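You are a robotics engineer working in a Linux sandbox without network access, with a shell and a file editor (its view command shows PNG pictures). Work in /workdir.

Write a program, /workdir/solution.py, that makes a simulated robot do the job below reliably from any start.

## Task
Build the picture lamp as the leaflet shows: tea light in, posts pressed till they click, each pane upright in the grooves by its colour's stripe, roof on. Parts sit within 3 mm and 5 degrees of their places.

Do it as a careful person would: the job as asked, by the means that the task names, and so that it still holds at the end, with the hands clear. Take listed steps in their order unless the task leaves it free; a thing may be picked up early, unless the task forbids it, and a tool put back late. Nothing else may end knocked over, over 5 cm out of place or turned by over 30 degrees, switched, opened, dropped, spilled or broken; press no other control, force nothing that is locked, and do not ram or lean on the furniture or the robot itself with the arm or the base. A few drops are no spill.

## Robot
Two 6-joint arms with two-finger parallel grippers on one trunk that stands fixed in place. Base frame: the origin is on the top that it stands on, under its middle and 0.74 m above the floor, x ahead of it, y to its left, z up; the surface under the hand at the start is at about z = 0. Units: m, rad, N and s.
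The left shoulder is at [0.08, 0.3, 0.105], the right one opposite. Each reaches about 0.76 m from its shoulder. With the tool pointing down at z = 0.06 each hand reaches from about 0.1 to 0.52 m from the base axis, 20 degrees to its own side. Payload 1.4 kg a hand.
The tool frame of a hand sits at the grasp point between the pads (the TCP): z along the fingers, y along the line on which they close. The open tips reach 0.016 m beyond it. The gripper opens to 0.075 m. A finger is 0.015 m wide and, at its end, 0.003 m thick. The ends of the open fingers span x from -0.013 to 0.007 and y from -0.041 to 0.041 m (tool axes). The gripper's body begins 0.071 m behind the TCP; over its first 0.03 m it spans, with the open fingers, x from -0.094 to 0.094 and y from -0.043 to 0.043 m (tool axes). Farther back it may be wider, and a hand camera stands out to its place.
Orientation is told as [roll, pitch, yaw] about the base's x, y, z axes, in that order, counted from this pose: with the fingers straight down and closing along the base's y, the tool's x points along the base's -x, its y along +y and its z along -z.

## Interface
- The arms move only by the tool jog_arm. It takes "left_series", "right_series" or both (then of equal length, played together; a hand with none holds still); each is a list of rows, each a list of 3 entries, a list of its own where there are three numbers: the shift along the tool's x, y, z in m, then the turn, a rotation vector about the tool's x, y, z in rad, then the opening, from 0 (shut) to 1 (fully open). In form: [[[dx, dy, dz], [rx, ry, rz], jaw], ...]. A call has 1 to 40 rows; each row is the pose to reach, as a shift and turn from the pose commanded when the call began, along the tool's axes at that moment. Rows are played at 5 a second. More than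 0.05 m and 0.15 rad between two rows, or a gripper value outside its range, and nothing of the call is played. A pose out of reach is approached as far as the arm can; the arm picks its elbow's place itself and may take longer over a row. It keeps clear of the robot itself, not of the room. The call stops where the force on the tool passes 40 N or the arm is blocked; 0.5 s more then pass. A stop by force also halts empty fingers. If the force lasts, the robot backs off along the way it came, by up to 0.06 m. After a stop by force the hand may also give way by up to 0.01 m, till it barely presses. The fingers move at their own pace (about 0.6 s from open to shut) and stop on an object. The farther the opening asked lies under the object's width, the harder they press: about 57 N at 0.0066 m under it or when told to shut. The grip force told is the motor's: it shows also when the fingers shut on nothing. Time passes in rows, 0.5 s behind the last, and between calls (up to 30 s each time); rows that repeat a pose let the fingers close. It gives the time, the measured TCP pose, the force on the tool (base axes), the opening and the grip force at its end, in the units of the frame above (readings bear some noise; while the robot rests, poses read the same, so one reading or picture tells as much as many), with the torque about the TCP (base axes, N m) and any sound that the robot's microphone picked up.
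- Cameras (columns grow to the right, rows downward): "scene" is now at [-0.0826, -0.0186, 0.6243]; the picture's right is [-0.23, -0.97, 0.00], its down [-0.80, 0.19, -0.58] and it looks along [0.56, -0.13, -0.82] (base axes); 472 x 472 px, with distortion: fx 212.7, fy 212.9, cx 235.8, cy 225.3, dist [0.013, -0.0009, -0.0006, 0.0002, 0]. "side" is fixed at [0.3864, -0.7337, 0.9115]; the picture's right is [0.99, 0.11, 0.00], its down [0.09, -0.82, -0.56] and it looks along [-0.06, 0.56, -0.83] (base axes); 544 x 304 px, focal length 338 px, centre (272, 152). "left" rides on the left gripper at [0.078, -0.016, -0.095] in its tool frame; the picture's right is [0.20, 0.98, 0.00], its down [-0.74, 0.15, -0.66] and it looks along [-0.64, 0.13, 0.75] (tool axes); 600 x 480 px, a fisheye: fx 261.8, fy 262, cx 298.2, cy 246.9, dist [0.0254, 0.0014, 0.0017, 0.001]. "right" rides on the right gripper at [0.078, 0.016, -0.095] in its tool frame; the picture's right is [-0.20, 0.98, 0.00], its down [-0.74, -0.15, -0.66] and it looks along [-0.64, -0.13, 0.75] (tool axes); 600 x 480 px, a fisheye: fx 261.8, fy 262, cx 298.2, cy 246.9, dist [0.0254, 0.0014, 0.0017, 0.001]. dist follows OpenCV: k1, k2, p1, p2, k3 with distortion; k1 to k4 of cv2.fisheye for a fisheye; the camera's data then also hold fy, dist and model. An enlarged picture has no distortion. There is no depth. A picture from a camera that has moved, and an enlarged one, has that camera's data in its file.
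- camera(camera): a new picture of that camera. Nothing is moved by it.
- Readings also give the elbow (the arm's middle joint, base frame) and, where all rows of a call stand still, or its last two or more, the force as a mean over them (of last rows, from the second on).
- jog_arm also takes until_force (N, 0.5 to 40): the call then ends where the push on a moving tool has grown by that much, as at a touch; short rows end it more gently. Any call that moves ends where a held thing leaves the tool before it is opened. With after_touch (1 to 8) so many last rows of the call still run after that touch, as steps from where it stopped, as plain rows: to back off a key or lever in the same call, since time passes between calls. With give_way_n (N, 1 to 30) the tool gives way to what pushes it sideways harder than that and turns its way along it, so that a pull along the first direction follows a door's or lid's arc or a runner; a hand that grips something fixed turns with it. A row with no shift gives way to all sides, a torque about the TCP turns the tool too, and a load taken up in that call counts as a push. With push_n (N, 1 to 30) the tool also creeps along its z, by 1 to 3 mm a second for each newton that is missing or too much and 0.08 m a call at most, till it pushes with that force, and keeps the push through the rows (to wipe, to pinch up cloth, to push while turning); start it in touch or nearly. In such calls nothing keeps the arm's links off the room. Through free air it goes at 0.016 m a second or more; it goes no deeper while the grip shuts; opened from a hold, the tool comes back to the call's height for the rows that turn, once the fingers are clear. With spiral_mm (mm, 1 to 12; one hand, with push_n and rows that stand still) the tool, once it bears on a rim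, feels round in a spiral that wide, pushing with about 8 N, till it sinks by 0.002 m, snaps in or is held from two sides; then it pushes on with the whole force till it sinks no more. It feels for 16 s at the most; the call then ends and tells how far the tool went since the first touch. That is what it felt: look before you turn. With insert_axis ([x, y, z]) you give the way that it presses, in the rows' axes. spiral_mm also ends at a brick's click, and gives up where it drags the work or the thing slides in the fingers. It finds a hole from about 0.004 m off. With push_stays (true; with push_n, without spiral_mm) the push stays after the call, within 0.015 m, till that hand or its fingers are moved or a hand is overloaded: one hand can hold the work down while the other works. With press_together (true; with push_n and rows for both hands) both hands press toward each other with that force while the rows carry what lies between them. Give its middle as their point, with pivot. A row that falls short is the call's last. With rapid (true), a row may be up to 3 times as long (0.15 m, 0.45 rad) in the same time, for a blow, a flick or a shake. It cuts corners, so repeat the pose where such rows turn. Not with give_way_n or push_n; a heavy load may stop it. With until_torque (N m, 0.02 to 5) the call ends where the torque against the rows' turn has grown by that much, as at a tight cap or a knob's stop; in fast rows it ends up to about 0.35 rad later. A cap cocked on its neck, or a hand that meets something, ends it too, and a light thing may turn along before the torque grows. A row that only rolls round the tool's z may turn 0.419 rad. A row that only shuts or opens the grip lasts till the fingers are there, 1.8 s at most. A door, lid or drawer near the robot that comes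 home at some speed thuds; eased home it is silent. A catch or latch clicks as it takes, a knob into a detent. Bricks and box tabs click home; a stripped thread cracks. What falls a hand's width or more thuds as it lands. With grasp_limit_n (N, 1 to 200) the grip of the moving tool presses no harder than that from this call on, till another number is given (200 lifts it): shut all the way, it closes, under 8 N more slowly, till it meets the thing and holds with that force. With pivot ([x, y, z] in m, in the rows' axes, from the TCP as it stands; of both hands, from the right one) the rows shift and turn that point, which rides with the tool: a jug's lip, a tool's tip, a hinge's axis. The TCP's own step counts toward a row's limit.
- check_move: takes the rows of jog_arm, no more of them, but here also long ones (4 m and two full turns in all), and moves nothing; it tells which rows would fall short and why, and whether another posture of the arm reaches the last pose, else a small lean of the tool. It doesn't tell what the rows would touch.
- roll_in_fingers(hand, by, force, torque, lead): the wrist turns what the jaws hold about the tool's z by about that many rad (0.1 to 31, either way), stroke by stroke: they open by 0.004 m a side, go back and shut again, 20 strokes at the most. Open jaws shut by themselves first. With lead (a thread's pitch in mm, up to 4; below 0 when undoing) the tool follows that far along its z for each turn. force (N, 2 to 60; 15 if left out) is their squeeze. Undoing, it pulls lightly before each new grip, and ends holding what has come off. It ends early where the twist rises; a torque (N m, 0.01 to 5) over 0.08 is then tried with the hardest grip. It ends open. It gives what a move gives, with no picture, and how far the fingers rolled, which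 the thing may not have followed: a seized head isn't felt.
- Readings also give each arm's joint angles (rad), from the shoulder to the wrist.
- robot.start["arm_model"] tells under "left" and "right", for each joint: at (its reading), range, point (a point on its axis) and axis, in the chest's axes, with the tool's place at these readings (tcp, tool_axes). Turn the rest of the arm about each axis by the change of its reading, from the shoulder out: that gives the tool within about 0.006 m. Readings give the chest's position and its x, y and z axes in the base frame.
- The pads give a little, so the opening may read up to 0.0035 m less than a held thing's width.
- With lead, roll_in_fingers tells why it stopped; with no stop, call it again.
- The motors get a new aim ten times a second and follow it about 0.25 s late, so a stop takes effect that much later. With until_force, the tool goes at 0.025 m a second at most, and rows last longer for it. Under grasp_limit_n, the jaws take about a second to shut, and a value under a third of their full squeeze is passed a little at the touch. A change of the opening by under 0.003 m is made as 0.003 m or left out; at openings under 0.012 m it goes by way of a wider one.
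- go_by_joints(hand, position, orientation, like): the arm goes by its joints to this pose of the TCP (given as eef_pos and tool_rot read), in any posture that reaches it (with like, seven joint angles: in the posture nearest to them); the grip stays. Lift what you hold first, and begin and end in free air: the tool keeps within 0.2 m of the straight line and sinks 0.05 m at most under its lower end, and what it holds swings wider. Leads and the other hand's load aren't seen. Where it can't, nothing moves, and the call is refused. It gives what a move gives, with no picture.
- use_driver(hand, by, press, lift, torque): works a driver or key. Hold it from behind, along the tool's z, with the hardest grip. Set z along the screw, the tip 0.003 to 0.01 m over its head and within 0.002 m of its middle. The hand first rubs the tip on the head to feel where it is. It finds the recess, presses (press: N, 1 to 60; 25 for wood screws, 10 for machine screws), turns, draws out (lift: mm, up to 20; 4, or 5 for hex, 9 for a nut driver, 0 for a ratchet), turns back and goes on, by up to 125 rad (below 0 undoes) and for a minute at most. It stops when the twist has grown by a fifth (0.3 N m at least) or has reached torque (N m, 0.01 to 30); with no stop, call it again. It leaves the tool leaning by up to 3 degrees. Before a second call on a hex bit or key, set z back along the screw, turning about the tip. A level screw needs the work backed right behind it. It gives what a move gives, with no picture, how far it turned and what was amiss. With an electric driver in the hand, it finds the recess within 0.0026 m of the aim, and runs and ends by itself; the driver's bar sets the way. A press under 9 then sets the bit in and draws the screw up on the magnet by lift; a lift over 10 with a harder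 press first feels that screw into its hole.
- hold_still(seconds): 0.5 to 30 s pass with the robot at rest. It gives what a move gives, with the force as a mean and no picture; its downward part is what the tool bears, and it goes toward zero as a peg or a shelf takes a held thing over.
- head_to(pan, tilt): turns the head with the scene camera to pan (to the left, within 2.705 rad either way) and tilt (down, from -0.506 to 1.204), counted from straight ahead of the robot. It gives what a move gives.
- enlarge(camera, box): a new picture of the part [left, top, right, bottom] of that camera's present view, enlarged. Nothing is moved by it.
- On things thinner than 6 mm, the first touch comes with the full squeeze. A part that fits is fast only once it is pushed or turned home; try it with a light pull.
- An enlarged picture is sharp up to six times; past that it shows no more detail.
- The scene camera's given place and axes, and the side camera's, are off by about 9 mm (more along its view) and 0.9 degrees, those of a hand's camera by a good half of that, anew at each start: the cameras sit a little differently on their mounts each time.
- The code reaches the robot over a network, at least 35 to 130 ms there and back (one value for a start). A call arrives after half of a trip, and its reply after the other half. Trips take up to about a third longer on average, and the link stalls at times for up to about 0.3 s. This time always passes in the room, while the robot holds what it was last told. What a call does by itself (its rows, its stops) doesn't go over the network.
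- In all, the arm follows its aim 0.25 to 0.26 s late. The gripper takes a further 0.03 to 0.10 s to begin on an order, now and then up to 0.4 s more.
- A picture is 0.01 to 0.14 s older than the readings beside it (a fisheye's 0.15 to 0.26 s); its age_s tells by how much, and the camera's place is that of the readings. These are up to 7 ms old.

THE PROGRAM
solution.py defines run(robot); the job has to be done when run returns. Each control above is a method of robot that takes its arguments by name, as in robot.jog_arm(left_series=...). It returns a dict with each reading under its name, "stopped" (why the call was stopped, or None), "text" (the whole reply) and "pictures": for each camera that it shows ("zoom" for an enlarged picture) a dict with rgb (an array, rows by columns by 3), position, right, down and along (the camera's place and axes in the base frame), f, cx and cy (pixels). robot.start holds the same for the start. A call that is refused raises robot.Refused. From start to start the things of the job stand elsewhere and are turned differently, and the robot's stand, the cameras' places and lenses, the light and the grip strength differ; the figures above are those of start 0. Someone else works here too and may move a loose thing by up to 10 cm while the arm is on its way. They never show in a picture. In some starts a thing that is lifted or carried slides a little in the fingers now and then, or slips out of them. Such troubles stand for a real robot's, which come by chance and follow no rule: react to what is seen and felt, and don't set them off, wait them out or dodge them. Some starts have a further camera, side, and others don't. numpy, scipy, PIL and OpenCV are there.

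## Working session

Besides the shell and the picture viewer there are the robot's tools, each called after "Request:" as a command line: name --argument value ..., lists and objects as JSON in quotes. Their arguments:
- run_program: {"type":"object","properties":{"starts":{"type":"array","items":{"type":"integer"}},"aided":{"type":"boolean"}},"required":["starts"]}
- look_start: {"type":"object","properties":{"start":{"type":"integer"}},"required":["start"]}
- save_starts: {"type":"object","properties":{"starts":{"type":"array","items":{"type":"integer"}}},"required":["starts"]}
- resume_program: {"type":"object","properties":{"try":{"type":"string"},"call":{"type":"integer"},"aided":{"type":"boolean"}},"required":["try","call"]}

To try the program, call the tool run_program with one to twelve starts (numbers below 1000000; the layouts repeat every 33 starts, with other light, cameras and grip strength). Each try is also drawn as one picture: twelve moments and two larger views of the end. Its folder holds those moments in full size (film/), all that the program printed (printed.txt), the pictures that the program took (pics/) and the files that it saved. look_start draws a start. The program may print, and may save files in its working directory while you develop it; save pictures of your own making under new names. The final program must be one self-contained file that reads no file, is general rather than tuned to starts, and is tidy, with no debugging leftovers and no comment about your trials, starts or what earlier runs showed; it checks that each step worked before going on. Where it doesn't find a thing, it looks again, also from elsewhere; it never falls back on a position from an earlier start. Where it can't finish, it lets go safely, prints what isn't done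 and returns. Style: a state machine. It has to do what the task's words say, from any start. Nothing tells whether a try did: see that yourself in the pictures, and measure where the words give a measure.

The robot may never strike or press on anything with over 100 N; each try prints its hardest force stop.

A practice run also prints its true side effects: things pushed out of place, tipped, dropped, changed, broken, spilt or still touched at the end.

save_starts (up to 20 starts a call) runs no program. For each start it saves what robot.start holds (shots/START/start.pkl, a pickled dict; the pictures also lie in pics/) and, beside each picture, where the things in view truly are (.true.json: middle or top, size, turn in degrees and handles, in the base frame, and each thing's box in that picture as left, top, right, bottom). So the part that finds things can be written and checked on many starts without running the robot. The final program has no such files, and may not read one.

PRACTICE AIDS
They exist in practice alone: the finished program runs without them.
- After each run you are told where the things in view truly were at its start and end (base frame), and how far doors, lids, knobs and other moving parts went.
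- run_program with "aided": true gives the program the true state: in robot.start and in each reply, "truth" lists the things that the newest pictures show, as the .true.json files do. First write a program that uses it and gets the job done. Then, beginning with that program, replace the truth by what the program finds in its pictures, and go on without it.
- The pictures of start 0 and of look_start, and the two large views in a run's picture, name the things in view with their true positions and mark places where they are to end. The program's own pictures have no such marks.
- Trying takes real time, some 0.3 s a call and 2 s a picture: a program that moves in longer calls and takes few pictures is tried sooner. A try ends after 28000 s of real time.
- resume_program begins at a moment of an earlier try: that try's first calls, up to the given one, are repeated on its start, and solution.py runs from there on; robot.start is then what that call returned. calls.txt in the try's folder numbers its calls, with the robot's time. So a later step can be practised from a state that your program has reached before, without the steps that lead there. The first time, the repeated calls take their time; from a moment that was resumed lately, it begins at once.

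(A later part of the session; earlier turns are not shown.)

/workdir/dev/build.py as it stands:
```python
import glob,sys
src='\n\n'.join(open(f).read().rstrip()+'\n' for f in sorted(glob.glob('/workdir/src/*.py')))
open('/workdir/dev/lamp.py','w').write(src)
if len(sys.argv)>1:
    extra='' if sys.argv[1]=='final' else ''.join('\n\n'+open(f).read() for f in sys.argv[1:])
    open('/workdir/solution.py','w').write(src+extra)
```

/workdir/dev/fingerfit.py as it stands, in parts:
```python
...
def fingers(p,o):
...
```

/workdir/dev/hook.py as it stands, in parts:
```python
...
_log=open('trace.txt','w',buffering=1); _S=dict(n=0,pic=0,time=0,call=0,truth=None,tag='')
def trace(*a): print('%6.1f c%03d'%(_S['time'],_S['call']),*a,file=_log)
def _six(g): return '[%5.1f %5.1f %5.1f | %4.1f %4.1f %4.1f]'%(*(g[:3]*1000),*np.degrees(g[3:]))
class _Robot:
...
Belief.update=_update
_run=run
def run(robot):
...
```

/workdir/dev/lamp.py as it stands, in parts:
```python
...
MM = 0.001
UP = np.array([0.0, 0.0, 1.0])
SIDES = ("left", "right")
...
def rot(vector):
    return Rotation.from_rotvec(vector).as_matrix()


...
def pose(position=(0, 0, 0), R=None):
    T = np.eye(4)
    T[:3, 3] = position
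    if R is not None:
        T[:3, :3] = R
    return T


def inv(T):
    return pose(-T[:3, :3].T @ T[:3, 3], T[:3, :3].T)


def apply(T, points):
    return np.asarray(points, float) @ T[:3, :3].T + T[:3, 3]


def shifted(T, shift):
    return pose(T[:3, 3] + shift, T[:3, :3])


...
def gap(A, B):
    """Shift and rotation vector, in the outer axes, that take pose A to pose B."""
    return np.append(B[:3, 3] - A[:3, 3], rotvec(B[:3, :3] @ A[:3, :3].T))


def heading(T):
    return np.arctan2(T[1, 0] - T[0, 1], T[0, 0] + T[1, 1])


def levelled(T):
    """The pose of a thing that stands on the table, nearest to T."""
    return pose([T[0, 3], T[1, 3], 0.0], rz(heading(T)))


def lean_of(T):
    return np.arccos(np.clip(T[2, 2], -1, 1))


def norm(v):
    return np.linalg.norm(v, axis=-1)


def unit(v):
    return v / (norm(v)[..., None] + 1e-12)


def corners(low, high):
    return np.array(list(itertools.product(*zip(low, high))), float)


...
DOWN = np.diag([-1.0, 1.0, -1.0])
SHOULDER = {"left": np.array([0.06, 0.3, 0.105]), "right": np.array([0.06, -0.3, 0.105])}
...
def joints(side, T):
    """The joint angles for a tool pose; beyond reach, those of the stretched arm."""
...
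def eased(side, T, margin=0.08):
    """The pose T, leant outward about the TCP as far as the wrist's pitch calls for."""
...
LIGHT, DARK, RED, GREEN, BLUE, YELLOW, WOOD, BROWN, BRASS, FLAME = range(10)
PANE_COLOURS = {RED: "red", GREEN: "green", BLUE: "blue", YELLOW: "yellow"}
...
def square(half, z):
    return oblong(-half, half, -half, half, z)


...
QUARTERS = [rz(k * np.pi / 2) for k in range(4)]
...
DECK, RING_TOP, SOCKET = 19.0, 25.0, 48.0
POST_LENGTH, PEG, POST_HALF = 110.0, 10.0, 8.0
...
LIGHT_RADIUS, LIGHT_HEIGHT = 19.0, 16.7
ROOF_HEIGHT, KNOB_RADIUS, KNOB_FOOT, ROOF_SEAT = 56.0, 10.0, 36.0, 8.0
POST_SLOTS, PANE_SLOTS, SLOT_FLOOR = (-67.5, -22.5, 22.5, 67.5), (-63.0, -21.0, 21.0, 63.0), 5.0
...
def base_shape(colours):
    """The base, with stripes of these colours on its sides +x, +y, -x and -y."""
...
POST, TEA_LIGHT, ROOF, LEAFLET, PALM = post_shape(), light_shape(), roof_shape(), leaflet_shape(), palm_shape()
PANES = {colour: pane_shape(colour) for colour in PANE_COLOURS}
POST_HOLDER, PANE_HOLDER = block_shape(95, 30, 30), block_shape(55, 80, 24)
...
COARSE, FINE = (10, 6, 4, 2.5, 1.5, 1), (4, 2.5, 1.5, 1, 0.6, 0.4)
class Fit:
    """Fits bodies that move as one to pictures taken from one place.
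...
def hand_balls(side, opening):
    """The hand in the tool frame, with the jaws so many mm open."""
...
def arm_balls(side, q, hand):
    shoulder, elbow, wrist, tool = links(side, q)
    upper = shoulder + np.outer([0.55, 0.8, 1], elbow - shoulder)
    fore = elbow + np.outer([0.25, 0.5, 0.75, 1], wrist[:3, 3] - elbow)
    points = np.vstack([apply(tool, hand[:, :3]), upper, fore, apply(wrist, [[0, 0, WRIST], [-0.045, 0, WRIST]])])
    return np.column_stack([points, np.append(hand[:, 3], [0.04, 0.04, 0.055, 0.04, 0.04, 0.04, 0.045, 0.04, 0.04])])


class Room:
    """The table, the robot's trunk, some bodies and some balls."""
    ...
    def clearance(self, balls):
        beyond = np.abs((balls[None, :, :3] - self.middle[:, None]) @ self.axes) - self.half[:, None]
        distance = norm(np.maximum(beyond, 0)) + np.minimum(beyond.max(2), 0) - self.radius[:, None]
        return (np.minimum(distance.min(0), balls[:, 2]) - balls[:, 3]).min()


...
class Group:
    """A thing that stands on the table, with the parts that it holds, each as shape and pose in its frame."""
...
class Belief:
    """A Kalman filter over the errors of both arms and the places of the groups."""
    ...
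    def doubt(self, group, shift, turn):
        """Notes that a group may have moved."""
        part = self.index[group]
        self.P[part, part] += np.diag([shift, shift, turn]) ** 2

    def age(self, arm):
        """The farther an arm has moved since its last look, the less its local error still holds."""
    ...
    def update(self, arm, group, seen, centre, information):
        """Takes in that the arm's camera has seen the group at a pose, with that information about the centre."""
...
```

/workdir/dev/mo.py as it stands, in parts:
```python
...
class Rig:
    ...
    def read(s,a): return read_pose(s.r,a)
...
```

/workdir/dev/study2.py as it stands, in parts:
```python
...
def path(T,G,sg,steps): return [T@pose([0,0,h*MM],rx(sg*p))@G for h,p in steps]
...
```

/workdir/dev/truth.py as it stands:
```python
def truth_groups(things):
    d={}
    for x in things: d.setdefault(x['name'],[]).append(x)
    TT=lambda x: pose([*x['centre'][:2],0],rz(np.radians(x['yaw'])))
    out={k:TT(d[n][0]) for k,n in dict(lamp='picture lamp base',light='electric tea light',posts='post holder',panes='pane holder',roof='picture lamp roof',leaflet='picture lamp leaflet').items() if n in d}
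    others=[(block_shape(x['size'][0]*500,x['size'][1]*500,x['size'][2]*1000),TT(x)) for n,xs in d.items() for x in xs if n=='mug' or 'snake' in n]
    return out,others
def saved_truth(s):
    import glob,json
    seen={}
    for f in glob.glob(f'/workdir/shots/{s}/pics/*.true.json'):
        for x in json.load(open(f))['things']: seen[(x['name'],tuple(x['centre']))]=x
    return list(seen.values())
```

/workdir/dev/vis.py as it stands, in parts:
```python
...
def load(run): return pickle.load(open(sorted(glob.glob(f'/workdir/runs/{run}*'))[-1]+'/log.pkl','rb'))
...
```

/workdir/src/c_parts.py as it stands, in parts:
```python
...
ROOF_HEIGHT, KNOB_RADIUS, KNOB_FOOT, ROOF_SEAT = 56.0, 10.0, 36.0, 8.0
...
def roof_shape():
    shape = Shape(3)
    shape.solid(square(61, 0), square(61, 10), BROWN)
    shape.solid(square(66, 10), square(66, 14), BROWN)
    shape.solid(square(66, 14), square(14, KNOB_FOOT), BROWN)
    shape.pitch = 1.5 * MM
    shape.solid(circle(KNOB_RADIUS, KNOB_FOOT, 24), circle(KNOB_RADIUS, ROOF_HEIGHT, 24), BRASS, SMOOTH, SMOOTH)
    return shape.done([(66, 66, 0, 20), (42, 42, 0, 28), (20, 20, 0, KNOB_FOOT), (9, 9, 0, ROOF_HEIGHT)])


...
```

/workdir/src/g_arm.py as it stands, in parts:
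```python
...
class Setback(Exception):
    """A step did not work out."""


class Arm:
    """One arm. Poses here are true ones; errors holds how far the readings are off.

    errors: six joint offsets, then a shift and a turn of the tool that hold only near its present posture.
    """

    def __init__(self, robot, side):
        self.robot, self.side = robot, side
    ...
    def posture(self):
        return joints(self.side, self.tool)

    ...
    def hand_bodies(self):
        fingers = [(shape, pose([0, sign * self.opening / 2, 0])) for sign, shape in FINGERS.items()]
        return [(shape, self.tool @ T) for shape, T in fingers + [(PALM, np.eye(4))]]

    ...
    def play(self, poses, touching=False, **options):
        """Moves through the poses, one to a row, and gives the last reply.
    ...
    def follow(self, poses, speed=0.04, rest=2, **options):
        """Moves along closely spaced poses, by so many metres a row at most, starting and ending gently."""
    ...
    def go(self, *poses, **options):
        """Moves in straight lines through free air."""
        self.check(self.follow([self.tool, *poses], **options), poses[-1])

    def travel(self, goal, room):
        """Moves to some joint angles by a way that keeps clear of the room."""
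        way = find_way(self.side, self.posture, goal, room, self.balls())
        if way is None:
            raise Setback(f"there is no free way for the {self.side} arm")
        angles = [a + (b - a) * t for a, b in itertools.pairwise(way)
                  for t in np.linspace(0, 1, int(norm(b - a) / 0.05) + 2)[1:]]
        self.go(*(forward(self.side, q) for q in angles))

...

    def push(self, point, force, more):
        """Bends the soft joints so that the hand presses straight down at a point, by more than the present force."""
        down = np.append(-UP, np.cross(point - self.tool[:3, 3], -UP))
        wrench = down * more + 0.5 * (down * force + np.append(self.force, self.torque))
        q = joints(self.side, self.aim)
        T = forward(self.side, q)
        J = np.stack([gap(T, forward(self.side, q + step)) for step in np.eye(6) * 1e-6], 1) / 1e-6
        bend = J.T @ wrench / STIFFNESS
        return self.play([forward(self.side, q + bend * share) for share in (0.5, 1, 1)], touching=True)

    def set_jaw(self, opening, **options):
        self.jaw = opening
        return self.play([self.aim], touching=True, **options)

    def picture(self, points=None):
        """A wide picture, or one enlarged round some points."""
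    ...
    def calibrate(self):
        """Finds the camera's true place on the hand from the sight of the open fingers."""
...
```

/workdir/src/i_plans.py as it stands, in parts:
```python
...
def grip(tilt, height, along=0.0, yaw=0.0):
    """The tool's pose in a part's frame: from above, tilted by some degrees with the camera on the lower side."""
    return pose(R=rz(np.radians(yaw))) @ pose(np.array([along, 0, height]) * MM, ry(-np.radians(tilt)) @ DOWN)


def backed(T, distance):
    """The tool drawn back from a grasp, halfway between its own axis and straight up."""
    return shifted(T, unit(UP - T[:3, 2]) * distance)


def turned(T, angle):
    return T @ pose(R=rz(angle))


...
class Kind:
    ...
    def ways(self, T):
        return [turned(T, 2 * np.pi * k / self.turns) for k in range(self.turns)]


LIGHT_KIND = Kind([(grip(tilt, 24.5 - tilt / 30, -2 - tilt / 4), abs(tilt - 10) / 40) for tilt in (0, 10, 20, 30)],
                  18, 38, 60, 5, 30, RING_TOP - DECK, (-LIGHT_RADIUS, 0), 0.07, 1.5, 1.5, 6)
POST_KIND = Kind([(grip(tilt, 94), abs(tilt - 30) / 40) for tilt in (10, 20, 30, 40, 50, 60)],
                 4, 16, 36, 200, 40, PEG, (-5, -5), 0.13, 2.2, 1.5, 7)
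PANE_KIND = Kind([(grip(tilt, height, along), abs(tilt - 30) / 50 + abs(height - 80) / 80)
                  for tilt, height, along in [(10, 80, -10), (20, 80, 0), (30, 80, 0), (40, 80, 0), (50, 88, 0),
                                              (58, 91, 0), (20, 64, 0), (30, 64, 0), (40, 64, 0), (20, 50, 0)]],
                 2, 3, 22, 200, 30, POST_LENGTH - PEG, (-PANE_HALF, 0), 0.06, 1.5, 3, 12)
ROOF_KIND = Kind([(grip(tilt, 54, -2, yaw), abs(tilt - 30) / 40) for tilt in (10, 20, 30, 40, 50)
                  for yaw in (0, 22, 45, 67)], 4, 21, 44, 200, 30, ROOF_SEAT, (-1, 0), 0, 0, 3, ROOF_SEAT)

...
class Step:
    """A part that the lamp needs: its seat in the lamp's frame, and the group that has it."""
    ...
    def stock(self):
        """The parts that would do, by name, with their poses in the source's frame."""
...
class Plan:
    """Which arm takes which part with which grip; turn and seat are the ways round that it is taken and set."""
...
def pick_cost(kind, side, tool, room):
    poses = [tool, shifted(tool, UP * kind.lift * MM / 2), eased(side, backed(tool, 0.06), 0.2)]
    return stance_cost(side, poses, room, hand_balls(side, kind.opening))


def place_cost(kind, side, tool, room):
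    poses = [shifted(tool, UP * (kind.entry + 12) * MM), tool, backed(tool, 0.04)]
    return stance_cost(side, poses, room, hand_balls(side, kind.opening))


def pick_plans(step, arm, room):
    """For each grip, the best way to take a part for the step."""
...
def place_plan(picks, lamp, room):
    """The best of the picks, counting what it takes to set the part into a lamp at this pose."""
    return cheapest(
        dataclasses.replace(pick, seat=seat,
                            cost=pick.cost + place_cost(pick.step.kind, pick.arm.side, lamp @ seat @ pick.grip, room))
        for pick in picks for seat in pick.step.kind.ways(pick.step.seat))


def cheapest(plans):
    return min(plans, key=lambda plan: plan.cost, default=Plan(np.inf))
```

```bash
cd /workdir && python3 - <<'E'
p='/workdir/src/i_plans.py'; s=open(p).read()
s=s.replace("RING_TOP - DECK, (-LIGHT_RADIUS, 0), 0.07","RING_TOP - DECK, (LIGHT_RADIUS, 0), 0.07")
s=s.replace("PEG, (-5, -5), 0.13","PEG, (5, 5), 0.13")
s=s.replace("ROOF_SEAT, (-1, 0), 0, 0, 3, ROOF_SEAT)","ROOF_SEAT, (-61, -61), 0, 0, 3, ROOF_SEAT)")
s=s.replace('''        return [turned(T, 2 * np.pi * k / self.turns) for k in range(self.turns)]
''','''        return [turned(T, 2 * np.pi * k / self.turns) for k in range(self.turns)]

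    def poised(self, height, slide=0.0, tilt=0.0):
        """The part's pose in its seat's frame, with the leading corner so high and slid so far outward."""
        corner = np.array([*self.corner, 0.0]) * MM
        return pose(corner + (unit(corner) * slide + UP * height) * MM,
                    rot(np.cross(UP, unit(corner)) * tilt)) @ pose(-corner)
''')
s=s.replace('''def place_cost(kind, side, tool, room):
    poses = [shifted(tool, UP * (kind.entry + 12) * MM), tool, backed(tool, 0.04)]
''','''def place_cost(kind, side, seat, G, room):
    poses = [seat @ kind.poised(kind.entry + 10, 0, kind.tilt) @ G, seat @ G, backed(seat @ G, 0.04)]
''')
s=s.replace("pick.arm.side, lamp @ seat @ pick.grip, room))","pick.arm.side, lamp @ seat, pick.grip, room))")
open(p,'w').write(s)
E
cat > src/j_bench.py <<'E'
# ---------------------------------------------------------------- the bench

PARK = np.array([0, -0.6, 1.6, 0.6, 0, 0])


class Bench:
    """The arms and the things on the table, and the looks that keep track of them."""

    def __init__(self, robot):
        self.robot, self.arms, self.out = robot, [Arm(robot, side) for side in SIDES], None
        self.lamp, self.light, self.roof = Group("base", None), Group("tea light", TEA_LIGHT), Group("roof", ROOF)
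        self.posts, self.panes = Group("post holder", POST_HOLDER), Group("pane holder", PANE_HOLDER)
        self.groups, self.others = [self.lamp, self.light, self.posts, self.panes, self.roof], []
        self.belief = Belief(self.arms, self.groups)

    def bodies(self, without=None):
        return [body for group in self.groups if group is not without and group.T is not None
                for body in group.bodies()]

    def room(self, arm, without=None, extra=()):
        """What an arm has to keep clear of while the other one is parked."""
        side = SIDES[1 - SIDES.index(arm.side)]
        return Room([*self.bodies(without), *self.others, *extra], arm_balls(side, PARK, hand_balls(side, 75)[-17:]))

    def bring(self, arm, T):
        """Takes an arm's tool to a pose, once the other arm is out of the way."""
        if self.out is not arm:
            self.park()
        self.out = arm
        arm.travel(joints(arm.side, eased(arm.side, T)), self.room(arm))

    def park(self):
        if self.out is not None:
            self.out.travel(PARK, self.room(self.out))
        self.out = None

    def observe(self, arm, group, *spots, radius=0.0):
        """Measures a group with an arm's camera, and seeks it farther off where it is not as expected.

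        spots: sets of points to be looked at closely. Gives the pictures.
        """
        self.belief.age(arm)
        wide = arm.picture()
        screens = arm.hand_bodies() + ([arm.held] if arm.load else []) + self.bodies(group)
        closer = None
        for reach in (reach for reach in (0.0, 0.012, 0.04, 0.13) if reach >= radius):
            motion = np.eye(4)
            if reach:
                turns = (0,) if group is self.light else np.linspace(-1, 1, 5) * min(reach * 3.5, 0.3)
                motion, _ = sweep(wide, arm.camera, group.bodies(), group.T[:3, 3], reach, max(reach / 20, 0.002),
                                  turns, screens)
                motion = Fit([wide], arm.camera, [(shape, motion @ T) for shape, T in group.bodies()],
                             [0.012] * 3 + [0.05] * 3, screens, COARSE).motion @ motion
            closer = closer or [arm.picture(apply(motion if reach > 0.02 else np.eye(4), spot)) for spot in spots]
            fit = Fit([wide, *closer], arm.camera, [(shape, motion @ T) for shape, T in group.bodies()],
                      [0.004] * 3 + [0.025] * 3, screens)
            if fit.support > 0.55:
                self.belief.update(arm, group, fit.motion @ motion @ group.T, fit.centre, fit.information)
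                return [wide, *closer]
        raise Lost(group)

    def measure_part(self, arm, pictures, group, name, spread, reaches=FINE):
        """Measures one part within its group; gives its pose in the group's frame and the fit's support."""
        shape, T = group.parts[name][0], group.T @ group.parts[name][1]
        fit = Fit(pictures, arm.camera, [(shape, T)], spread,
                  arm.hand_bodies() + group.bodies(name) + self.bodies(group), reaches, T[:3, :3], T[:3, 3])
        return inv(group.T) @ fit.motion @ T, fit.support

    def measure_load(self, arm, pictures):
        """Measures how the part sits in the fingers."""
        tool, screens = arm.tool, arm.hand_bodies() + self.bodies()
        for reaches, spread in ((FINE, [0.001, 0.0005, 0.001, 0.01, 0.02, 0.01]),
                                (COARSE + (0.6,), [0.006, 0.001, 0.006, 0.02, 0.15, 0.02])):
            fit = Fit(pictures, arm.camera, [arm.held], spread, screens, reaches, tool[:3, :3], tool[:3, 3])
            if fit.support > 0.55:
                arm.load = arm.load[0], inv(tool) @ fit.motion @ arm.held[1]
                return
        raise Setback("the part is not seen in the fingers")
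E
cat > src/l_job.py <<'E'
# ---------------------------------------------------------------- the job

SOCKETS = [pose(R @ np.array([SOCKET, SOCKET, DECK - PEG]) * MM) for R in QUARTERS]
GROOVES = [pose(R @ np.array([SOCKET, 0, DECK]) * MM, R @ QUARTERS[1]) for R in QUARTERS]
TURNS, TURN_LEFT_OVER = np.radians(np.arange(-48, 49, 8)), np.radians(25)


class Job:
    """The state machine. Each state does one thing, checks it, and gives the next state."""

    def __init__(self, robot):
        self.bench, self.stages, self.plan = Bench(robot), [], None
        self.home, self.goal_turn, self.tries = None, 0.0, 0

    # -------- states: getting ready

    def prepare(self):
        for arm in self.bench.arms:
            arm.calibrate()
            yaw = arm.posture[0]
            arm.sweep([arm.posture, np.array([yaw, -0.25, 1.75, 1.45, 0, 0]),
                       np.array([yaw / 2, -0.6, 1.75, 1.1, 0, 0]), PARK])
        return self.survey

    def list_steps(self, stripes):
        bench = self.bench
        self.home = bench.lamp.T
        self.stages = [
            [Step("tea light", LIGHT_KIND, TEA_LIGHT, pose(UP * DECK * MM), bench.light)],
            [Step(f"post {k + 1}", POST_KIND, POST, seat, bench.posts) for k, seat in enumerate(SOCKETS)],
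            [Step(f"{PANE_COLOURS[colour]} pane", PANE_KIND, PANES[colour], seat, bench.panes)
             for colour, seat in zip(stripes, GROOVES)],
            [Step("roof", ROOF_KIND, ROOF, pose(UP * (DECK - PEG + POST_LENGTH - ROOF_SEAT) * MM), bench.roof)]]

    def undone(self, stage):
        return [step for step in stage if step.name not in self.bench.lamp.parts]

    def choose(self):
        stage = next((stage for stage in self.stages if self.undone(stage)), None)
        if stage is None:
            return self.finish
        steps, bench = self.undone(stage), self.bench
        picks = {step: {arm: pick_plans(step, arm, bench.room(arm)) for arm in bench.arms} for step in steps}
        if stage[0].kind is PANE_KIND:
            self.goal_turn, steps = self.arrange_panes(stage, picks)
            if self.goal_turn:
                return self.turn_lamp
        plans = [self.best_plan(step, picks[step], bench.lamp.T, [step]) for step in steps]
        self.plan, self.tries = max(plans, key=self.urgency), 0
        if self.plan.cost == np.inf:
            raise Setback(f"no arm can bring the {steps[0].name} to its place")
        return self.reach

    def urgency(self, plan):
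        """Far seats come first, since parts in the near ones would hide them."""
        if plan.arm is None:
            return -np.inf
        return norm((self.bench.lamp.T @ plan.seat)[:3, 3] - SHOULDER[plan.arm.side])

    def best_plan(self, step, picks, lamp, present):
        """The best plan for a step, with the lamp at some pose and the parts of some steps counted as in it."""
        bench = self.bench
        parts = [(bench.lamp.shape, np.eye(4)), *bench.lamp.parts.values(), *((s.shape, s.seat) for s in present)]
        plans = [place_plan(options, lamp, bench.room(arm, bench.lamp, [(shape, lamp @ T) for shape, T in parts]))
                 for arm, options in picks.items()]
        return min(plans, key=lambda plan: plan.cost + 0.3 * (plan.arm is not bench.out))

    def arrange_panes(self, stage, picks):
        """By how much to turn the lamp now, and which panes to set then.

        The wrist cannot hold a pane upright that faces the arm squarely. So one facing pair of panes may go in
        with the lamp turned any way, and the other pair with the lamp back near the way it stood.
        """
        lamp = self.bench.lamp.T
        now = heading(inv(self.home) @ lamp)
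        pairs = sorted((self.undone(stage[k::2]) for k in (0, 1)), key=len)

        @functools.cache
        def cost(pair, turn):
            return sum(self.best_plan(step, picks[step], turned(lamp, turn - now), pairs[0] + pairs[1]).cost
                       for step in pairs[pair])

        @functools.cache
        def effort(start, end):
            return 0 if start == end else 2 + abs(end - start) + self.turning_plan(start - now, end - now).cost

        if cost(0, now) + cost(1, now) < 1.2 * len(pairs[0] + pairs[1]) and abs(now) < TURN_LEFT_OVER:
            return 0.0, pairs[0] + pairs[1]
        turns = [now, *TURNS] if len(pairs[1]) == 2 else [now]
        options = sorted((cost(pair, first) + cost(1 - pair, last) + 2 * (first != now) + 2 * (last != first),
                          pair, first, last)
                         for pair in ((0, 1) if len(pairs[0]) == 2 else (0,))
                         for first in (turns if pairs[0] else [now]) for last in turns if abs(last) < TURN_LEFT_OVER)
        best = np.inf, 0.0, pairs[0] + pairs[1]
        for least, pair, first, last in options:
            if least < best[0]:
                total = cost(pair, first) + cost(1 - pair, last) + effort(now, first) + effort(first, last)
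                if total < best[0]:
                    best = (total, first - now, pairs[pair]) if pairs[pair] else (total, last - now, pairs[1])
        return best[1:]

    def turning_plan(self, start, end):
        """How to take hold of a post to turn the lamp between two angles, counted from how it stands."""
        bench, posts = self.bench, self.stages[1]
        stances = [turned(bench.lamp.T, angle) for angle in np.linspace(start, end, 4)]
        rim = np.column_stack([square(70, DECK / 2), np.zeros(4)])
        around = Room(bench.bodies(bench.lamp) + bench.others)
        if any(around.clearance(np.column_stack([apply(turned(bench.lamp.T, angle), rim[:, :3]), rim[:, 3]])) < 4 * MM
               for angle in np.linspace(start, end, 12)[1:]):
            return Plan(np.inf)
        plans = []
        for arm in bench.arms:
            rooms = [bench.room(arm, bench.lamp, [(shape, T @ inv(bench.lamp.T) @ part)
                                                  for shape, part in bench.lamp.bodies()]) for T in stances]
            for step, (G, cost) in itertools.product(posts, POST_KIND.grips[1:5]):
                for seat in POST_KIND.ways(step.seat):
                    worst = 0.0
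                    for T, room in zip(stances, rooms):
                        if worst < np.inf:
                            worst = max(worst, pick_cost(POST_KIND, arm.side, T @ seat @ G, room))
                    plans.append(Plan(cost + worst + 0.3 * (arm is not bench.out), step, arm, grip=G, seat=seat))
        return cheapest(plans)

    # -------- states: taking a part

    def close_in(self, arm, group, goal, spot):
        """Brings the open hand to just short of a grasp, given in a group's frame; gives the last pictures."""
        self.bench.bring(arm, backed(group.T @ goal, 0.09))
        self.bench.observe(arm, group, radius=0.04)
        arm.go(eased(arm.side, backed(group.T @ goal, 0.04)))
        return self.bench.observe(arm, group, apply(group.T, spot))

    def take_hold(self, arm, group, goal, kind):
        arm.go(backed(group.T @ goal, 0.02), group.T @ goal, speed=0.012)
        if norm(gap(group.T @ goal, arm.tool)[:3]) > 1.2 * MM:
            arm.go(group.T @ goal, rest=1)
        arm.set_jaw(0, grasp_limit_n=kind.squeeze)
        if not holds(arm, kind):
            raise Setback("the fingers have missed the part")

    def reach(self):
        plan, bench = self.plan, self.bench
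        arm, source, kind = plan.arm, plan.step.source, plan.step.kind
        part = plan.step.stock()[plan.name]
        arm.jaw = kind.opening * MM
        pictures = self.close_in(arm, source, part @ plan.turn @ plan.grip, apply(part, plan.step.shape.box * 1.1))
        if plan.name is not None:
            part, support = bench.measure_part(arm, pictures, source, plan.name, [0.001, 0.001, 0.0005] + [0.03] * 3)
            source.parts[plan.name] = plan.step.shape, part
        return self.grasp

    def grasp(self):
        plan = self.plan
        arm, source, kind = plan.arm, plan.step.source, plan.step.kind
        part = plan.step.stock()[plan.name] @ plan.turn
        self.take_hold(arm, source, part @ plan.grip, kind)
        arm.load = plan.step.shape, inv(arm.tool) @ source.T @ part
        if plan.name is None:
            source.T = None
        else:
            del source.parts[plan.name]
            self.bench.belief.doubt(source, 0.002, 0.02)
        T = arm.tool
        arm.go(shifted(T, UP * 0.02), eased(arm.side, shifted(T, UP * kind.lift * MM)), speed=0.015)
        return self.carry

    # -------- states: setting a part

    def tool_for(self, height, slide=0.0, tilt=0.0):
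        """The tool's pose that holds the part so over its seat."""
        plan = self.plan
        return self.bench.lamp.T @ plan.seat @ plan.step.kind.poised(height, slide, tilt) @ inv(plan.arm.load[1])

    def watch(self, radius=0.0):
        """Looks at the lamp and the held part; gives where the leading corner is from its seat, in mm."""
        plan, bench = self.plan, self.bench
        corner = np.array([*plan.step.kind.corner, 0.0]) * MM
        spot = apply(plan.arm.held[1], corner + corners([-0.022, -0.022, -0.01], [0.022, 0.022, 0.03]))
        bench.measure_load(plan.arm, bench.observe(plan.arm, bench.lamp, spot, radius=radius))
        return (apply(inv(bench.lamp.T @ plan.seat) @ plan.arm.held[1], corner) - corner) / MM

    def carry(self):
        arm, kind = self.plan.arm, self.plan.step.kind
        self.bench.bring(arm, self.tool_for(kind.entry + 40, -kind.inset, kind.tilt))
        self.watch(radius=0.04)
        return self.line_up

    def line_up(self):
        arm, kind = self.plan.arm, self.plan.step.kind
        aim = -unit(np.array(kind.corner)) * kind.inset
        for attempt, height in enumerate((9, 3, 2.5, 2.5, 2.5)):
            arm.go(self.tool_for(kind.entry + height, -kind.inset, kind.tilt), speed=0.015)
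            if norm(self.watch()[:2] - aim) < 0.9 and attempt > 0:
                break
        return self.enter

    def enter(self):
        arm, kind = self.plan.arm, self.plan.step.kind
        low, deep, stroke = kind.entry - kind.dip, kind.entry - kind.bite, 2.5 * np.sign(kind.inset)
        arm.play([self.tool_for(height, -kind.inset, kind.tilt) for height in (kind.entry, low, low)])
        self.watch()
        arm.press([self.tool_for(low - share, -kind.inset + (kind.inset + stroke) * share, kind.tilt)
                   for share in np.linspace(0.2, 1, 5)])
        self.watch()
        arm.press([self.tool_for(deep + (low - 1 - deep) * share, stroke * share, kind.tilt * share)
                   for share in (0.85, 0.7, 0.55, 0.4, 0.2, 0, 0)])
        if self.watch()[2] < deep + kind.bite / 2:
            return self.lower
        return self.withdraw

    def withdraw(self):
        arm, kind = self.plan.arm, self.plan.step.kind
        self.tries += 1
        arm.press([arm.tool] + [shifted(arm.tool, UP * rise * MM) for rise in (4, 8, 12)])
        if self.tries > 4:
            raise Setback(f"the {self.plan.step.name} does not go in")
        self.watch()
        return self.line_up

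    def lower(self):
        arm, kind = self.plan.arm, self.plan.step.kind
        height = kind.entry - kind.bite
        while height > 0:
            start, height = height, max(height - 30, 0)
            arm.press([self.tool_for(at) for at in np.linspace(start, height, 7)[1:]] + [self.tool_for(height)])
            if self.watch()[2] > height + 5:
                raise Setback(f"the {self.plan.step.name} sticks")
        return self.press_home if kind is POST_KIND else self.set_down

    def press_home(self):
        arm = self.plan.arm
        for force in range(0, 36, 4):
            reply = arm.push((self.bench.lamp.T @ self.plan.seat)[:3, 3], force, 4)
            self.watch()
            if reply.get("heard") or reply["stopped"]:
                break
        arm.press([self.tool_for(0)] * 3)
        self.watch()
        if not reply.get("heard"):
            raise Setback(f"the {self.plan.step.name} does not click")
        return self.release

    def set_down(self):
        self.plan.arm.press([self.tool_for(-1.2)] * 2)
        self.watch()
        return self.release

    def let_go(self, arm, kind):
        arm.load = None
        arm.set_jaw(kind.opening * MM, grasp_limit_n=200)
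        T = arm.tool
        arm.go(*(eased(arm.side, backed(T, distance)) for distance in (0.03, 0.06)), speed=0.02)
        self.bench.belief.doubt(self.bench.lamp, 0.002, 0.02)

    def release(self):
        self.let_go(self.plan.arm, self.plan.step.kind)
        self.bench.lamp.parts[self.plan.step.name] = self.plan.step.shape, self.plan.seat
        return self.inspect

    def inspect(self):
        plan, bench = self.plan, self.bench
        pictures = bench.observe(plan.arm, bench.lamp, apply(bench.lamp.T @ plan.seat, plan.step.shape.box * 1.1))
        T, support = bench.measure_part(plan.arm, pictures, bench.lamp, plan.step.name, [0.003] * 3 + [0.04] * 3)
        trace('inspect', plan.step.name, support, _six(gap(plan.seat, T)))
        return self.choose

    def turn_lamp(self):
        plan, lamp = self.turning_plan(0, self.goal_turn), self.bench.lamp
        arm, goal = plan.arm, plan.seat @ plan.grip
        arm.jaw = POST_KIND.opening * MM
        self.close_in(arm, lamp, goal, apply(plan.seat, POST.box * 1.1))
        self.take_hold(arm, lamp, goal, POST_KIND)
        held = inv(lamp.T) @ arm.tool
        way = [turned(lamp.T, angle) for angle in np.linspace(0, self.goal_turn, 12)]
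        arm.follow([T @ held for T in way], speed=0.008, touching=True)
        lamp.T = levelled(arm.tool @ inv(held))
        self.let_go(arm, POST_KIND)
        self.bench.observe(arm, lamp, radius=0.012)
        return self.choose

    def finish(self):
        self.bench.park()


def holds(arm, kind):
    return -3.6 < arm.opening / MM - kind.width < 2.5 and arm.opening > 0.8 * MM


def run(robot):
    state = Job(robot).prepare
    while state:
        state = state()
E
python3 - <<'E'
p='/workdir/src/g_arm.py'; s=open(p).read()
s=s.replace('''        angles = [a + (b - a) * t for a, b in itertools.pairwise(way)
''','''        self.sweep(way)

    def sweep(self, way):
        """Moves through some joint angles."""
        angles = [a + (b - a) * t for a, b in itertools.pairwise(way)
''')
s=s.replace('''    def push(self''','''    def press(self, poses):
        """Moves through the poses while touching something."""
        if self.play(poses, touching=True)["stopped"]:
            raise Setback(f"the {self.side} hand has met too much resistance")

    def push(self''')
s=s.replace('''    """A step did not work out."""
''','''    """A step did not work out."""


class Lost(Setback):
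    """A thing is not where it was."""

    def __init__(self, group):
        super().__init__(f"the {group.name} is not seen")
        self.group = group
''')
open(p,'w').write(s)

p='/workdir/dev/hook.py'; s=open(p).read()
s=s[:s.index('_run=run')]+'''
class _Pk(_pickle.Pickler):
    def persistent_id(s,o):
        if isinstance(o,_Robot): return 'robot'
        if isinstance(o,(Shape,Kind)):
            for n,v in globals().items():
                if v is o: return n
            for c,v in PANES.items():
                if v is o: return 'PANES[%d]'%c
class _Un(_pickle.Unpickler):
    def persistent_load(s,n): return _S['robot'] if n=='robot' else eval(n)
    def find_class(s,m,n): return globals()[n] if n in ('Job','Bench','Arm','Group','Belief','Step','Plan','Shape','Lens','Picture','Head') else super().find_class(m,n)
import sys as _sys, types as _types
def _wrap(name):
    f=getattr(Job,name)
    def g(s,*a,**k):
        try:
            _sys.modules.setdefault(Job.__module__,_types.ModuleType('m')).__dict__.update({n:v for n,v in globals().items() if isinstance(v,type)})
            os_=_os.makedirs('cp',exist_ok=True); f_=open('cp/%04d_%s.pkl'%(_S['call'],name),'wb'); _Pk(f_).dump((s,name,_S['call'])); f_.close()
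        except Exception as e: trace('no checkpoint',repr(e))
        p=s.plan
        trace('==',name,*([p.step.name,p.arm.side,'tilt %.0f'%np.degrees(lean_of(p.grip@pose(R=DOWN))),'z %.0f'%(p.grip[2,3]*1000),'cost %.2f'%p.cost] if name=='reach' else []))
        return f(s,*a,**k)
    setattr(Job,name,g)
for _n in 'prepare survey choose reach grasp carry line_up enter withdraw lower press_home set_down release inspect turn_lamp finish recover give_up review put_back'.split():
    if hasattr(Job,_n): _wrap(_n)
_watch=Job.watch
def _w(s,*a,**k):
    r=_watch(s,*a,**k); arm=s.plan.arm; g=gap(np.eye(4),inv(s.bench.lamp.T@s.plan.seat)@arm.held[1]); R=(s.bench.lamp.T@s.plan.seat)[:3,:3].T
    trace('watch',r,'rot',np.degrees(g[3:]),'F',R@arm.force,'lag',R@gap(arm.reading,arm.command)[:3]*1000,'inhand',_six(gap(inv(s.plan.grip),arm.load[1])),'open %.1f'%(arm.opening*1000))
    return r
Job.watch=_w
_run=run
def run(robot):
    t=_time.process_time(); _S['robot']=_Robot(robot)
    try:
        if robot.start.get('time_s',0)>0.5:
            job,name,_S['call']=_Un(open(open('/workdir/dev/resume.txt').read().strip(),'rb')).load()
            Job.__new__=lambda c,r: job; Job.__init__=lambda s,r: None; Job.prepare=lambda s: getattr(job,name)
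        _run(_S['robot'])
    finally: trace('cpu',_time.process_time()-t)
'''
s=s.replace("print('%6.1f c%03d'%(_S['time'],_S['call']),*a,file=_log)","print('%5.0f c%03d'%(_S['time'],_S['call']),*a,file=_log)")
open(p,'w').write(s)
E
cat > dev/aid.py <<'E'
exec(open('/workdir/dev/truth.py').read())
def _fill(self,st):
    g,others=truth_groups(saved_truth(st%33)); b=self.bench
    b.others=others+([(LEAFLET,g['leaflet'])] if 'leaflet' in g else [])
    stripes=[BLUE,GREEN,YELLOW,RED]
    b.lamp.shape=base_shape(stripes)
    for grp,n in zip(b.groups,'lamp light posts panes roof'.split()): grp.T=g[n]
    b.posts.parts={k:(POST,pose([x*MM,0,SLOT_FLOOR*MM])) for k,x in enumerate(POST_SLOTS)}
    b.panes.parts={c:(PANES[c],pose([0,y*MM,SLOT_FLOOR*MM])) for c,y in zip([BLUE,YELLOW,RED,GREEN],PANE_SLOTS)}
    self.list_steps(stripes)
def _survey(self):
    import os
    _fill(self,int(os.getcwd().split('start')[-1].split('_')[0]))
    return self.choose
Job.survey=_survey
E
cat > dev/plan_all.py <<'E'
import sys,pickle,time; sys.path.insert(0,'/workdir/dev')
exec(open('/workdir/dev/lamp.py').read()); exec(open('/workdir/dev/aid.py').read())
class R:
    start=pickle.load(open('/workdir/shots/0/start.pkl','rb'))
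for st in map(int,sys.argv[1:]) if sys.argv[1:] else range(33):
    job=Job(R); _fill(job,st); b=job.bench; out=[]; t=time.time()
    for _ in range(16):
        try: state=job.choose()
        except Setback as e: out.append('FAIL '+str(e)); break
        if state==job.finish: break
        if state==job.turn_lamp:
            p=job.turning_plan(0,job.goal_turn); b.lamp.T=turned(b.lamp.T,job.goal_turn); b.out=p.arm
            out.append('TURN%+.0f(%s%.1f)'%(np.degrees(job.goal_turn),p.arm.side[0],p.cost)); continue
        p=job.plan; b.out=p.arm; b.lamp.parts[p.step.name]=(p.step.shape,p.seat)
        if p.name is None: p.step.source.T=None
        else: del p.step.source.parts[p.name]
        out.append('%s:%s%.0f%s/%.1f'%(p.step.name[0].upper() if p.step.kind is not PANE_KIND else p.step.name[0],p.arm.side[0],np.degrees(lean_of(p.grip@pose(R=DOWN))),'z%.0f'%(p.grip[2,3]*1000) if p.step.kind is PANE_KIND and abs(p.grip[2,3]-.08)>.001 else '',p.cost))
    print('%2d'%st,*out,'%.0fs'%(time.time()-t),flush=True)
E
python3 dev/build.py && time python3 dev/plan_all.py
```

```text
 0 T:r10/0.1 P:r30/1.0 P:r30/1.0 P:r30/1.0 P:r30/1.0 TURN-24(r0.0) g:r40z64/0.7 y:r30/0.0 b:r30/0.0 r:r30z64/0.4 R:r50/1.6 4s
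 1 T:r10/0.1 P:l30/1.0 P:l30/1.0 P:l30/1.0 P:l30/1.0 TURN-24(l0.0) b:r30/0.0 y:r30/0.0 r:l20/1.7 g:r40z64/0.4 R:l50/1.6 4s
 2 T:l10/0.2 P:l30/1.0 P:l30/1.0 P:l30/1.0 P:l30/1.0 TURN-24(l0.0) y:l30/0.0 r:l30/0.0 g:l30/0.0 b:l30/0.0 R:l50/1.6 4s
 3 T:l10/0.1 P:l30/1.0 P:l30/1.0 P:l30/1.0 P:l30/1.1 b:r50z88/0.5 TURN-16(r0.0) r:r58z91/0.7 g:r40/0.2 y:r40/0.2 R:l50/1.6 4s
 4 T:r20/0.4 P:r50/1.7 P:r40/1.4 P:r30/1.0 P:r40/1.4 b:l50z88/0.5 y:l40/0.2 r:r30/0.0 g:r40/0.2 R:l50/1.6 3s
 5 T:l10/0.1 P:l30/1.0 P:l30/1.0 P:l30/1.0 P:l30/1.0 r:r30/0.2 g:r58z91/0.7 y:r30/0.1 b:l30/0.0 R:l50/1.6 3s
 6 T:r10/0.1 P:r30/1.0 P:r30/1.0 P:r30/1.0 P:r30/1.0 TURN-24(r0.0) g:r30z64/0.2 y:r30/0.0 b:r30/0.0 r:r30/0.0 R:r50/1.6 4s
 7 T:l10/0.1 P:l40/1.4 P:l30/1.0 P:l30/1.0 P:l30/1.0 y:l30/0.0 b:l30/0.0 r:r30/0.0 g:r30/0.0 R:l50/1.6 3s
 8 T:r10/0.1 P:r40/1.4 P:r30/1.0 P:r30/1.0 P:r40/1.4 TURN+32(r0.0) y:l58z91/0.7 TURN-8(l0.1) b:l50z88/0.5 r:r30/0.0 g:r30/0.0 R:r50/2.4 10s
 9 T:r10/0.1 P:r30/1.0 P:r30/1.0 P:r30/1.0 P:l30/1.0 TURN-24(l0.0) y:r30z64/0.4 r:r30/0.0 g:r30/0.0 b:r30z64/0.2 R:r50/1.6 4s
10 T:l10/0.1 P:l30/1.0 P:l30/1.0 P:l30/1.0 P:l30/1.0 TURN-48(l0.0) b:l30/0.2 y:l30/0.1 TURN+24(l0.0) g:l40/0.2 r:l30/0.0 R:l50/1.6 18s
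11 T:l10/0.1 P:l30/1.0 P:l30/1.0 P:l30/1.0 P:l30/1.0 r:r50z88/0.5 b:r50z88/0.5 g:r30/0.0 y:r30/0.0 R:l50/1.6 2s
12 T:l10/0.1 P:l30/1.0 P:l30/1.0 P:l30/1.0 P:l30/1.0 y:r30/0.0 b:r30/0.0 TURN+24(r0.0) r:r58z91/0.7 g:r30/0.2 R:l50/1.6 4s
13 T:r10/0.1 P:l30/1.0 P:l30/1.0 P:l30/1.0 P:l30/1.0 b:l30/0.0 r:r30/0.0 g:r30/0.0 y:r40/0.2 R:l50/1.6 3s
14 T:r10/0.1 P:l40/1.4 P:l30/1.0 P:l30/1.0 P:l30/1.0 b:r30/0.0 TURN-24(r0.0) r:l30z64/2.2 y:r30/0.0 g:r30z64/0.2 R:l50/1.6 4s
15 T:l10/0.1 P:l30/1.0 P:l30/1.0 P:l30/1.0 P:l30/1.0 g:r40/0.2 r:r30/0.0 b:l30/0.1 y:l30z64/0.5 R:l50/1.6 2s
16 T:r10/0.1 P:r30/1.0 P:r30/1.0 P:r30/1.0 P:r30/1.0 TURN-48(r0.0) y:r30/0.1 b:r30/0.0 TURN+24(r0.0) r:r30/0.0 g:r30/0.0 R:r50/1.6 17s
17 T:r10/0.1 P:r30/1.0 P:r30/1.0 P:r30/1.0 P:r40/1.4 TURN-40(r0.0) y:r30/0.1 b:r30/0.0 TURN+16(r0.0) r:r30/0.0 g:r20/0.3 R:r50/1.6 12s
18 T:r10/0.1 P:r30/1.0 P:r30/1.0 P:r30/1.0 P:r30/1.1 b:r20z50/1.0 r:r30/0.0 g:r30/0.0 y:r20z50/1.3 R:r50/1.6 3s
19 T:r10/0.1 P:r30/1.0 P:r30/1.0 P:r30/1.0 P:r30/1.0 g:r30z64/0.3 y:r30/0.0 b:r30/0.0 r:r30/0.0 R:r50/1.6 3s
20 T:l10/0.1 P:l30/1.0 P:l30/1.0 P:l30/1.0 P:l30/1.0 r:r50z88/0.6 g:r50z88/0.5 y:l30/0.0 b:l30/0.0 R:l50/1.6 2s
21 T:r10/0.1 P:r30/1.3 P:l30/1.0 P:l30/1.0 P:l30/1.0 r:l30/0.0 b:r30/0.0 g:l30/0.0 y:r30/0.0 R:l50/1.6 3s
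22 T:r20/0.4 P:l40/1.4 P:r40/1.4 P:r30/1.0 P:r30/1.1 g:r40z64/0.4 r:r30/0.0 TURN-16(r0.0) b:r50z88/0.5 y:r30/0.0 R:l50/1.6 5s
23 T:l10/0.1 P:l30/1.0 P:l30/1.0 P:l30/1.0 P:l30/1.1 y:l30z64/0.3 g:l30/0.1 r:l30/0.0 b:l30z64/0.3 R:l50/1.6 3s
24 T:l10/0.1 P:l30/1.0 P:l30/1.0 P:l30/1.0 P:l30/1.0 y:r58z91/0.9 b:r50z88/0.5 g:l30/0.0 r:l30/0.0 R:l50/1.6 3s
25 T:r10/0.1 P:r40/1.4 P:r30/1.0 P:r30/1.0 P:r40/1.4 TURN-40(r0.0) y:r40z64/0.4 b:r30/0.0 TURN+16(r0.0) r:r30/0.0 g:r30/0.0 R:r50/1.6 18s
26 T:r10/0.1 P:l30/1.0 P:l30/1.0 P:l30/1.0 P:l30/1.0 y:r30z64/0.2 r:r30/0.0 g:r30/0.1 b:l30z64/1.0 R:l50/1.6 3s
27 T:r10/0.1 P:r30/1.0 P:r30/1.0 P:l30/1.0 P:l30/1.0 TURN+24(l0.0) y:r30/0.2 g:r30/0.0 r:r30/0.0 b:r30/0.0 R:r50/1.6 4s
28 T:l10/0.1 P:l30/1.0 P:l30/1.0 P:l30/1.0 P:l30/1.0 r:r58z91/0.7 g:r58z91/0.7 b:l30/0.0 y:l30/0.0 R:l50/1.6 2s
29 T:r10/0.1 P:r30/1.0 P:r30/1.0 P:r30/1.0 P:r30/1.0 b:l50z88/0.6 r:r30/0.0 g:r30/0.0 y:r30/0.1 R:r50/1.6 3s
30 T:r10/0.1 P:r30/1.0 P:r30/1.0 P:r30/1.0 P:r30/1.0 b:r40z64/0.9 r:r30/0.0 g:r30/0.0 y:r30z64/0.4 R:r50/1.6 3s
31 T:r10/0.1 P:r30/1.0 P:r30/1.0 P:r30/1.0 P:r30/1.0 b:r58z91/2.7 r:r20z64/0.4 g:r30/0.0 y:r40/0.3 R:r50/1.6 3s
32 T:r10/0.1 P:l30/1.0 P:l50/1.7 P:l30/1.0 P:l30/1.0 b:l40/0.2 y:l30/0.0 g:l40/0.2 r:r30/0.0 R:l50/1.6 3s
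real	2m44.637s
user	2m44.757s
sys	0m0.096s
```

```bash
cd /workdir && python3 - <<'E'
p='/workdir/src/c_parts.py'; s=open(p).read()
s=s.replace("[(66, 66, 0, 20), (42, 42, 0, 28), (20, 20, 0, KNOB_FOOT), (9, 9, 0, ROOF_HEIGHT)]","[(66, 66, 0, 16), (48, 48, 0, 22), (30, 30, 0, 29), (9, 9, 0, ROOF_HEIGHT)]")
open(p,'w').write(s)
p='/workdir/src/l_job.py'; s=open(p).read()
s=s.replace("bench.lamp.T, [step]) for step in steps]","bench.lamp.T) for step in steps]").replace("def best_plan(self, step, picks, lamp, present):","def best_plan(self, step, picks, lamp, present=()):")
open(p,'w').write(s)
E
python3 dev/build.py dev/aid.py dev/hook.py && python3 dev/plan_all.py 26 2 16
```

```text
26 T:r10/0.1 P:r40/0.2 P:l30/0.0 P:l30/0.0 P:l30/0.0 y:r30z64/0.2 r:r30/0.0 g:r30/0.1 b:l30z64/1.0 R:l30/0.0 3s
 2 T:l10/0.2 P:l30/0.0 P:l30/0.0 P:l30/0.0 P:l30/0.0 TURN-24(l0.0) y:l30/0.0 r:l30/0.0 g:l30/0.0 b:l30/0.0 R:l30/0.0 4s
16 T:r10/0.1 P:r30/0.0 P:r30/0.0 P:r30/0.0 P:r20/0.2 TURN-48(r0.0) y:r30/0.1 b:r30/0.0 TURN+24(r0.0) r:r30/0.0 g:r30/0.0 R:r30/0.0 17s
```

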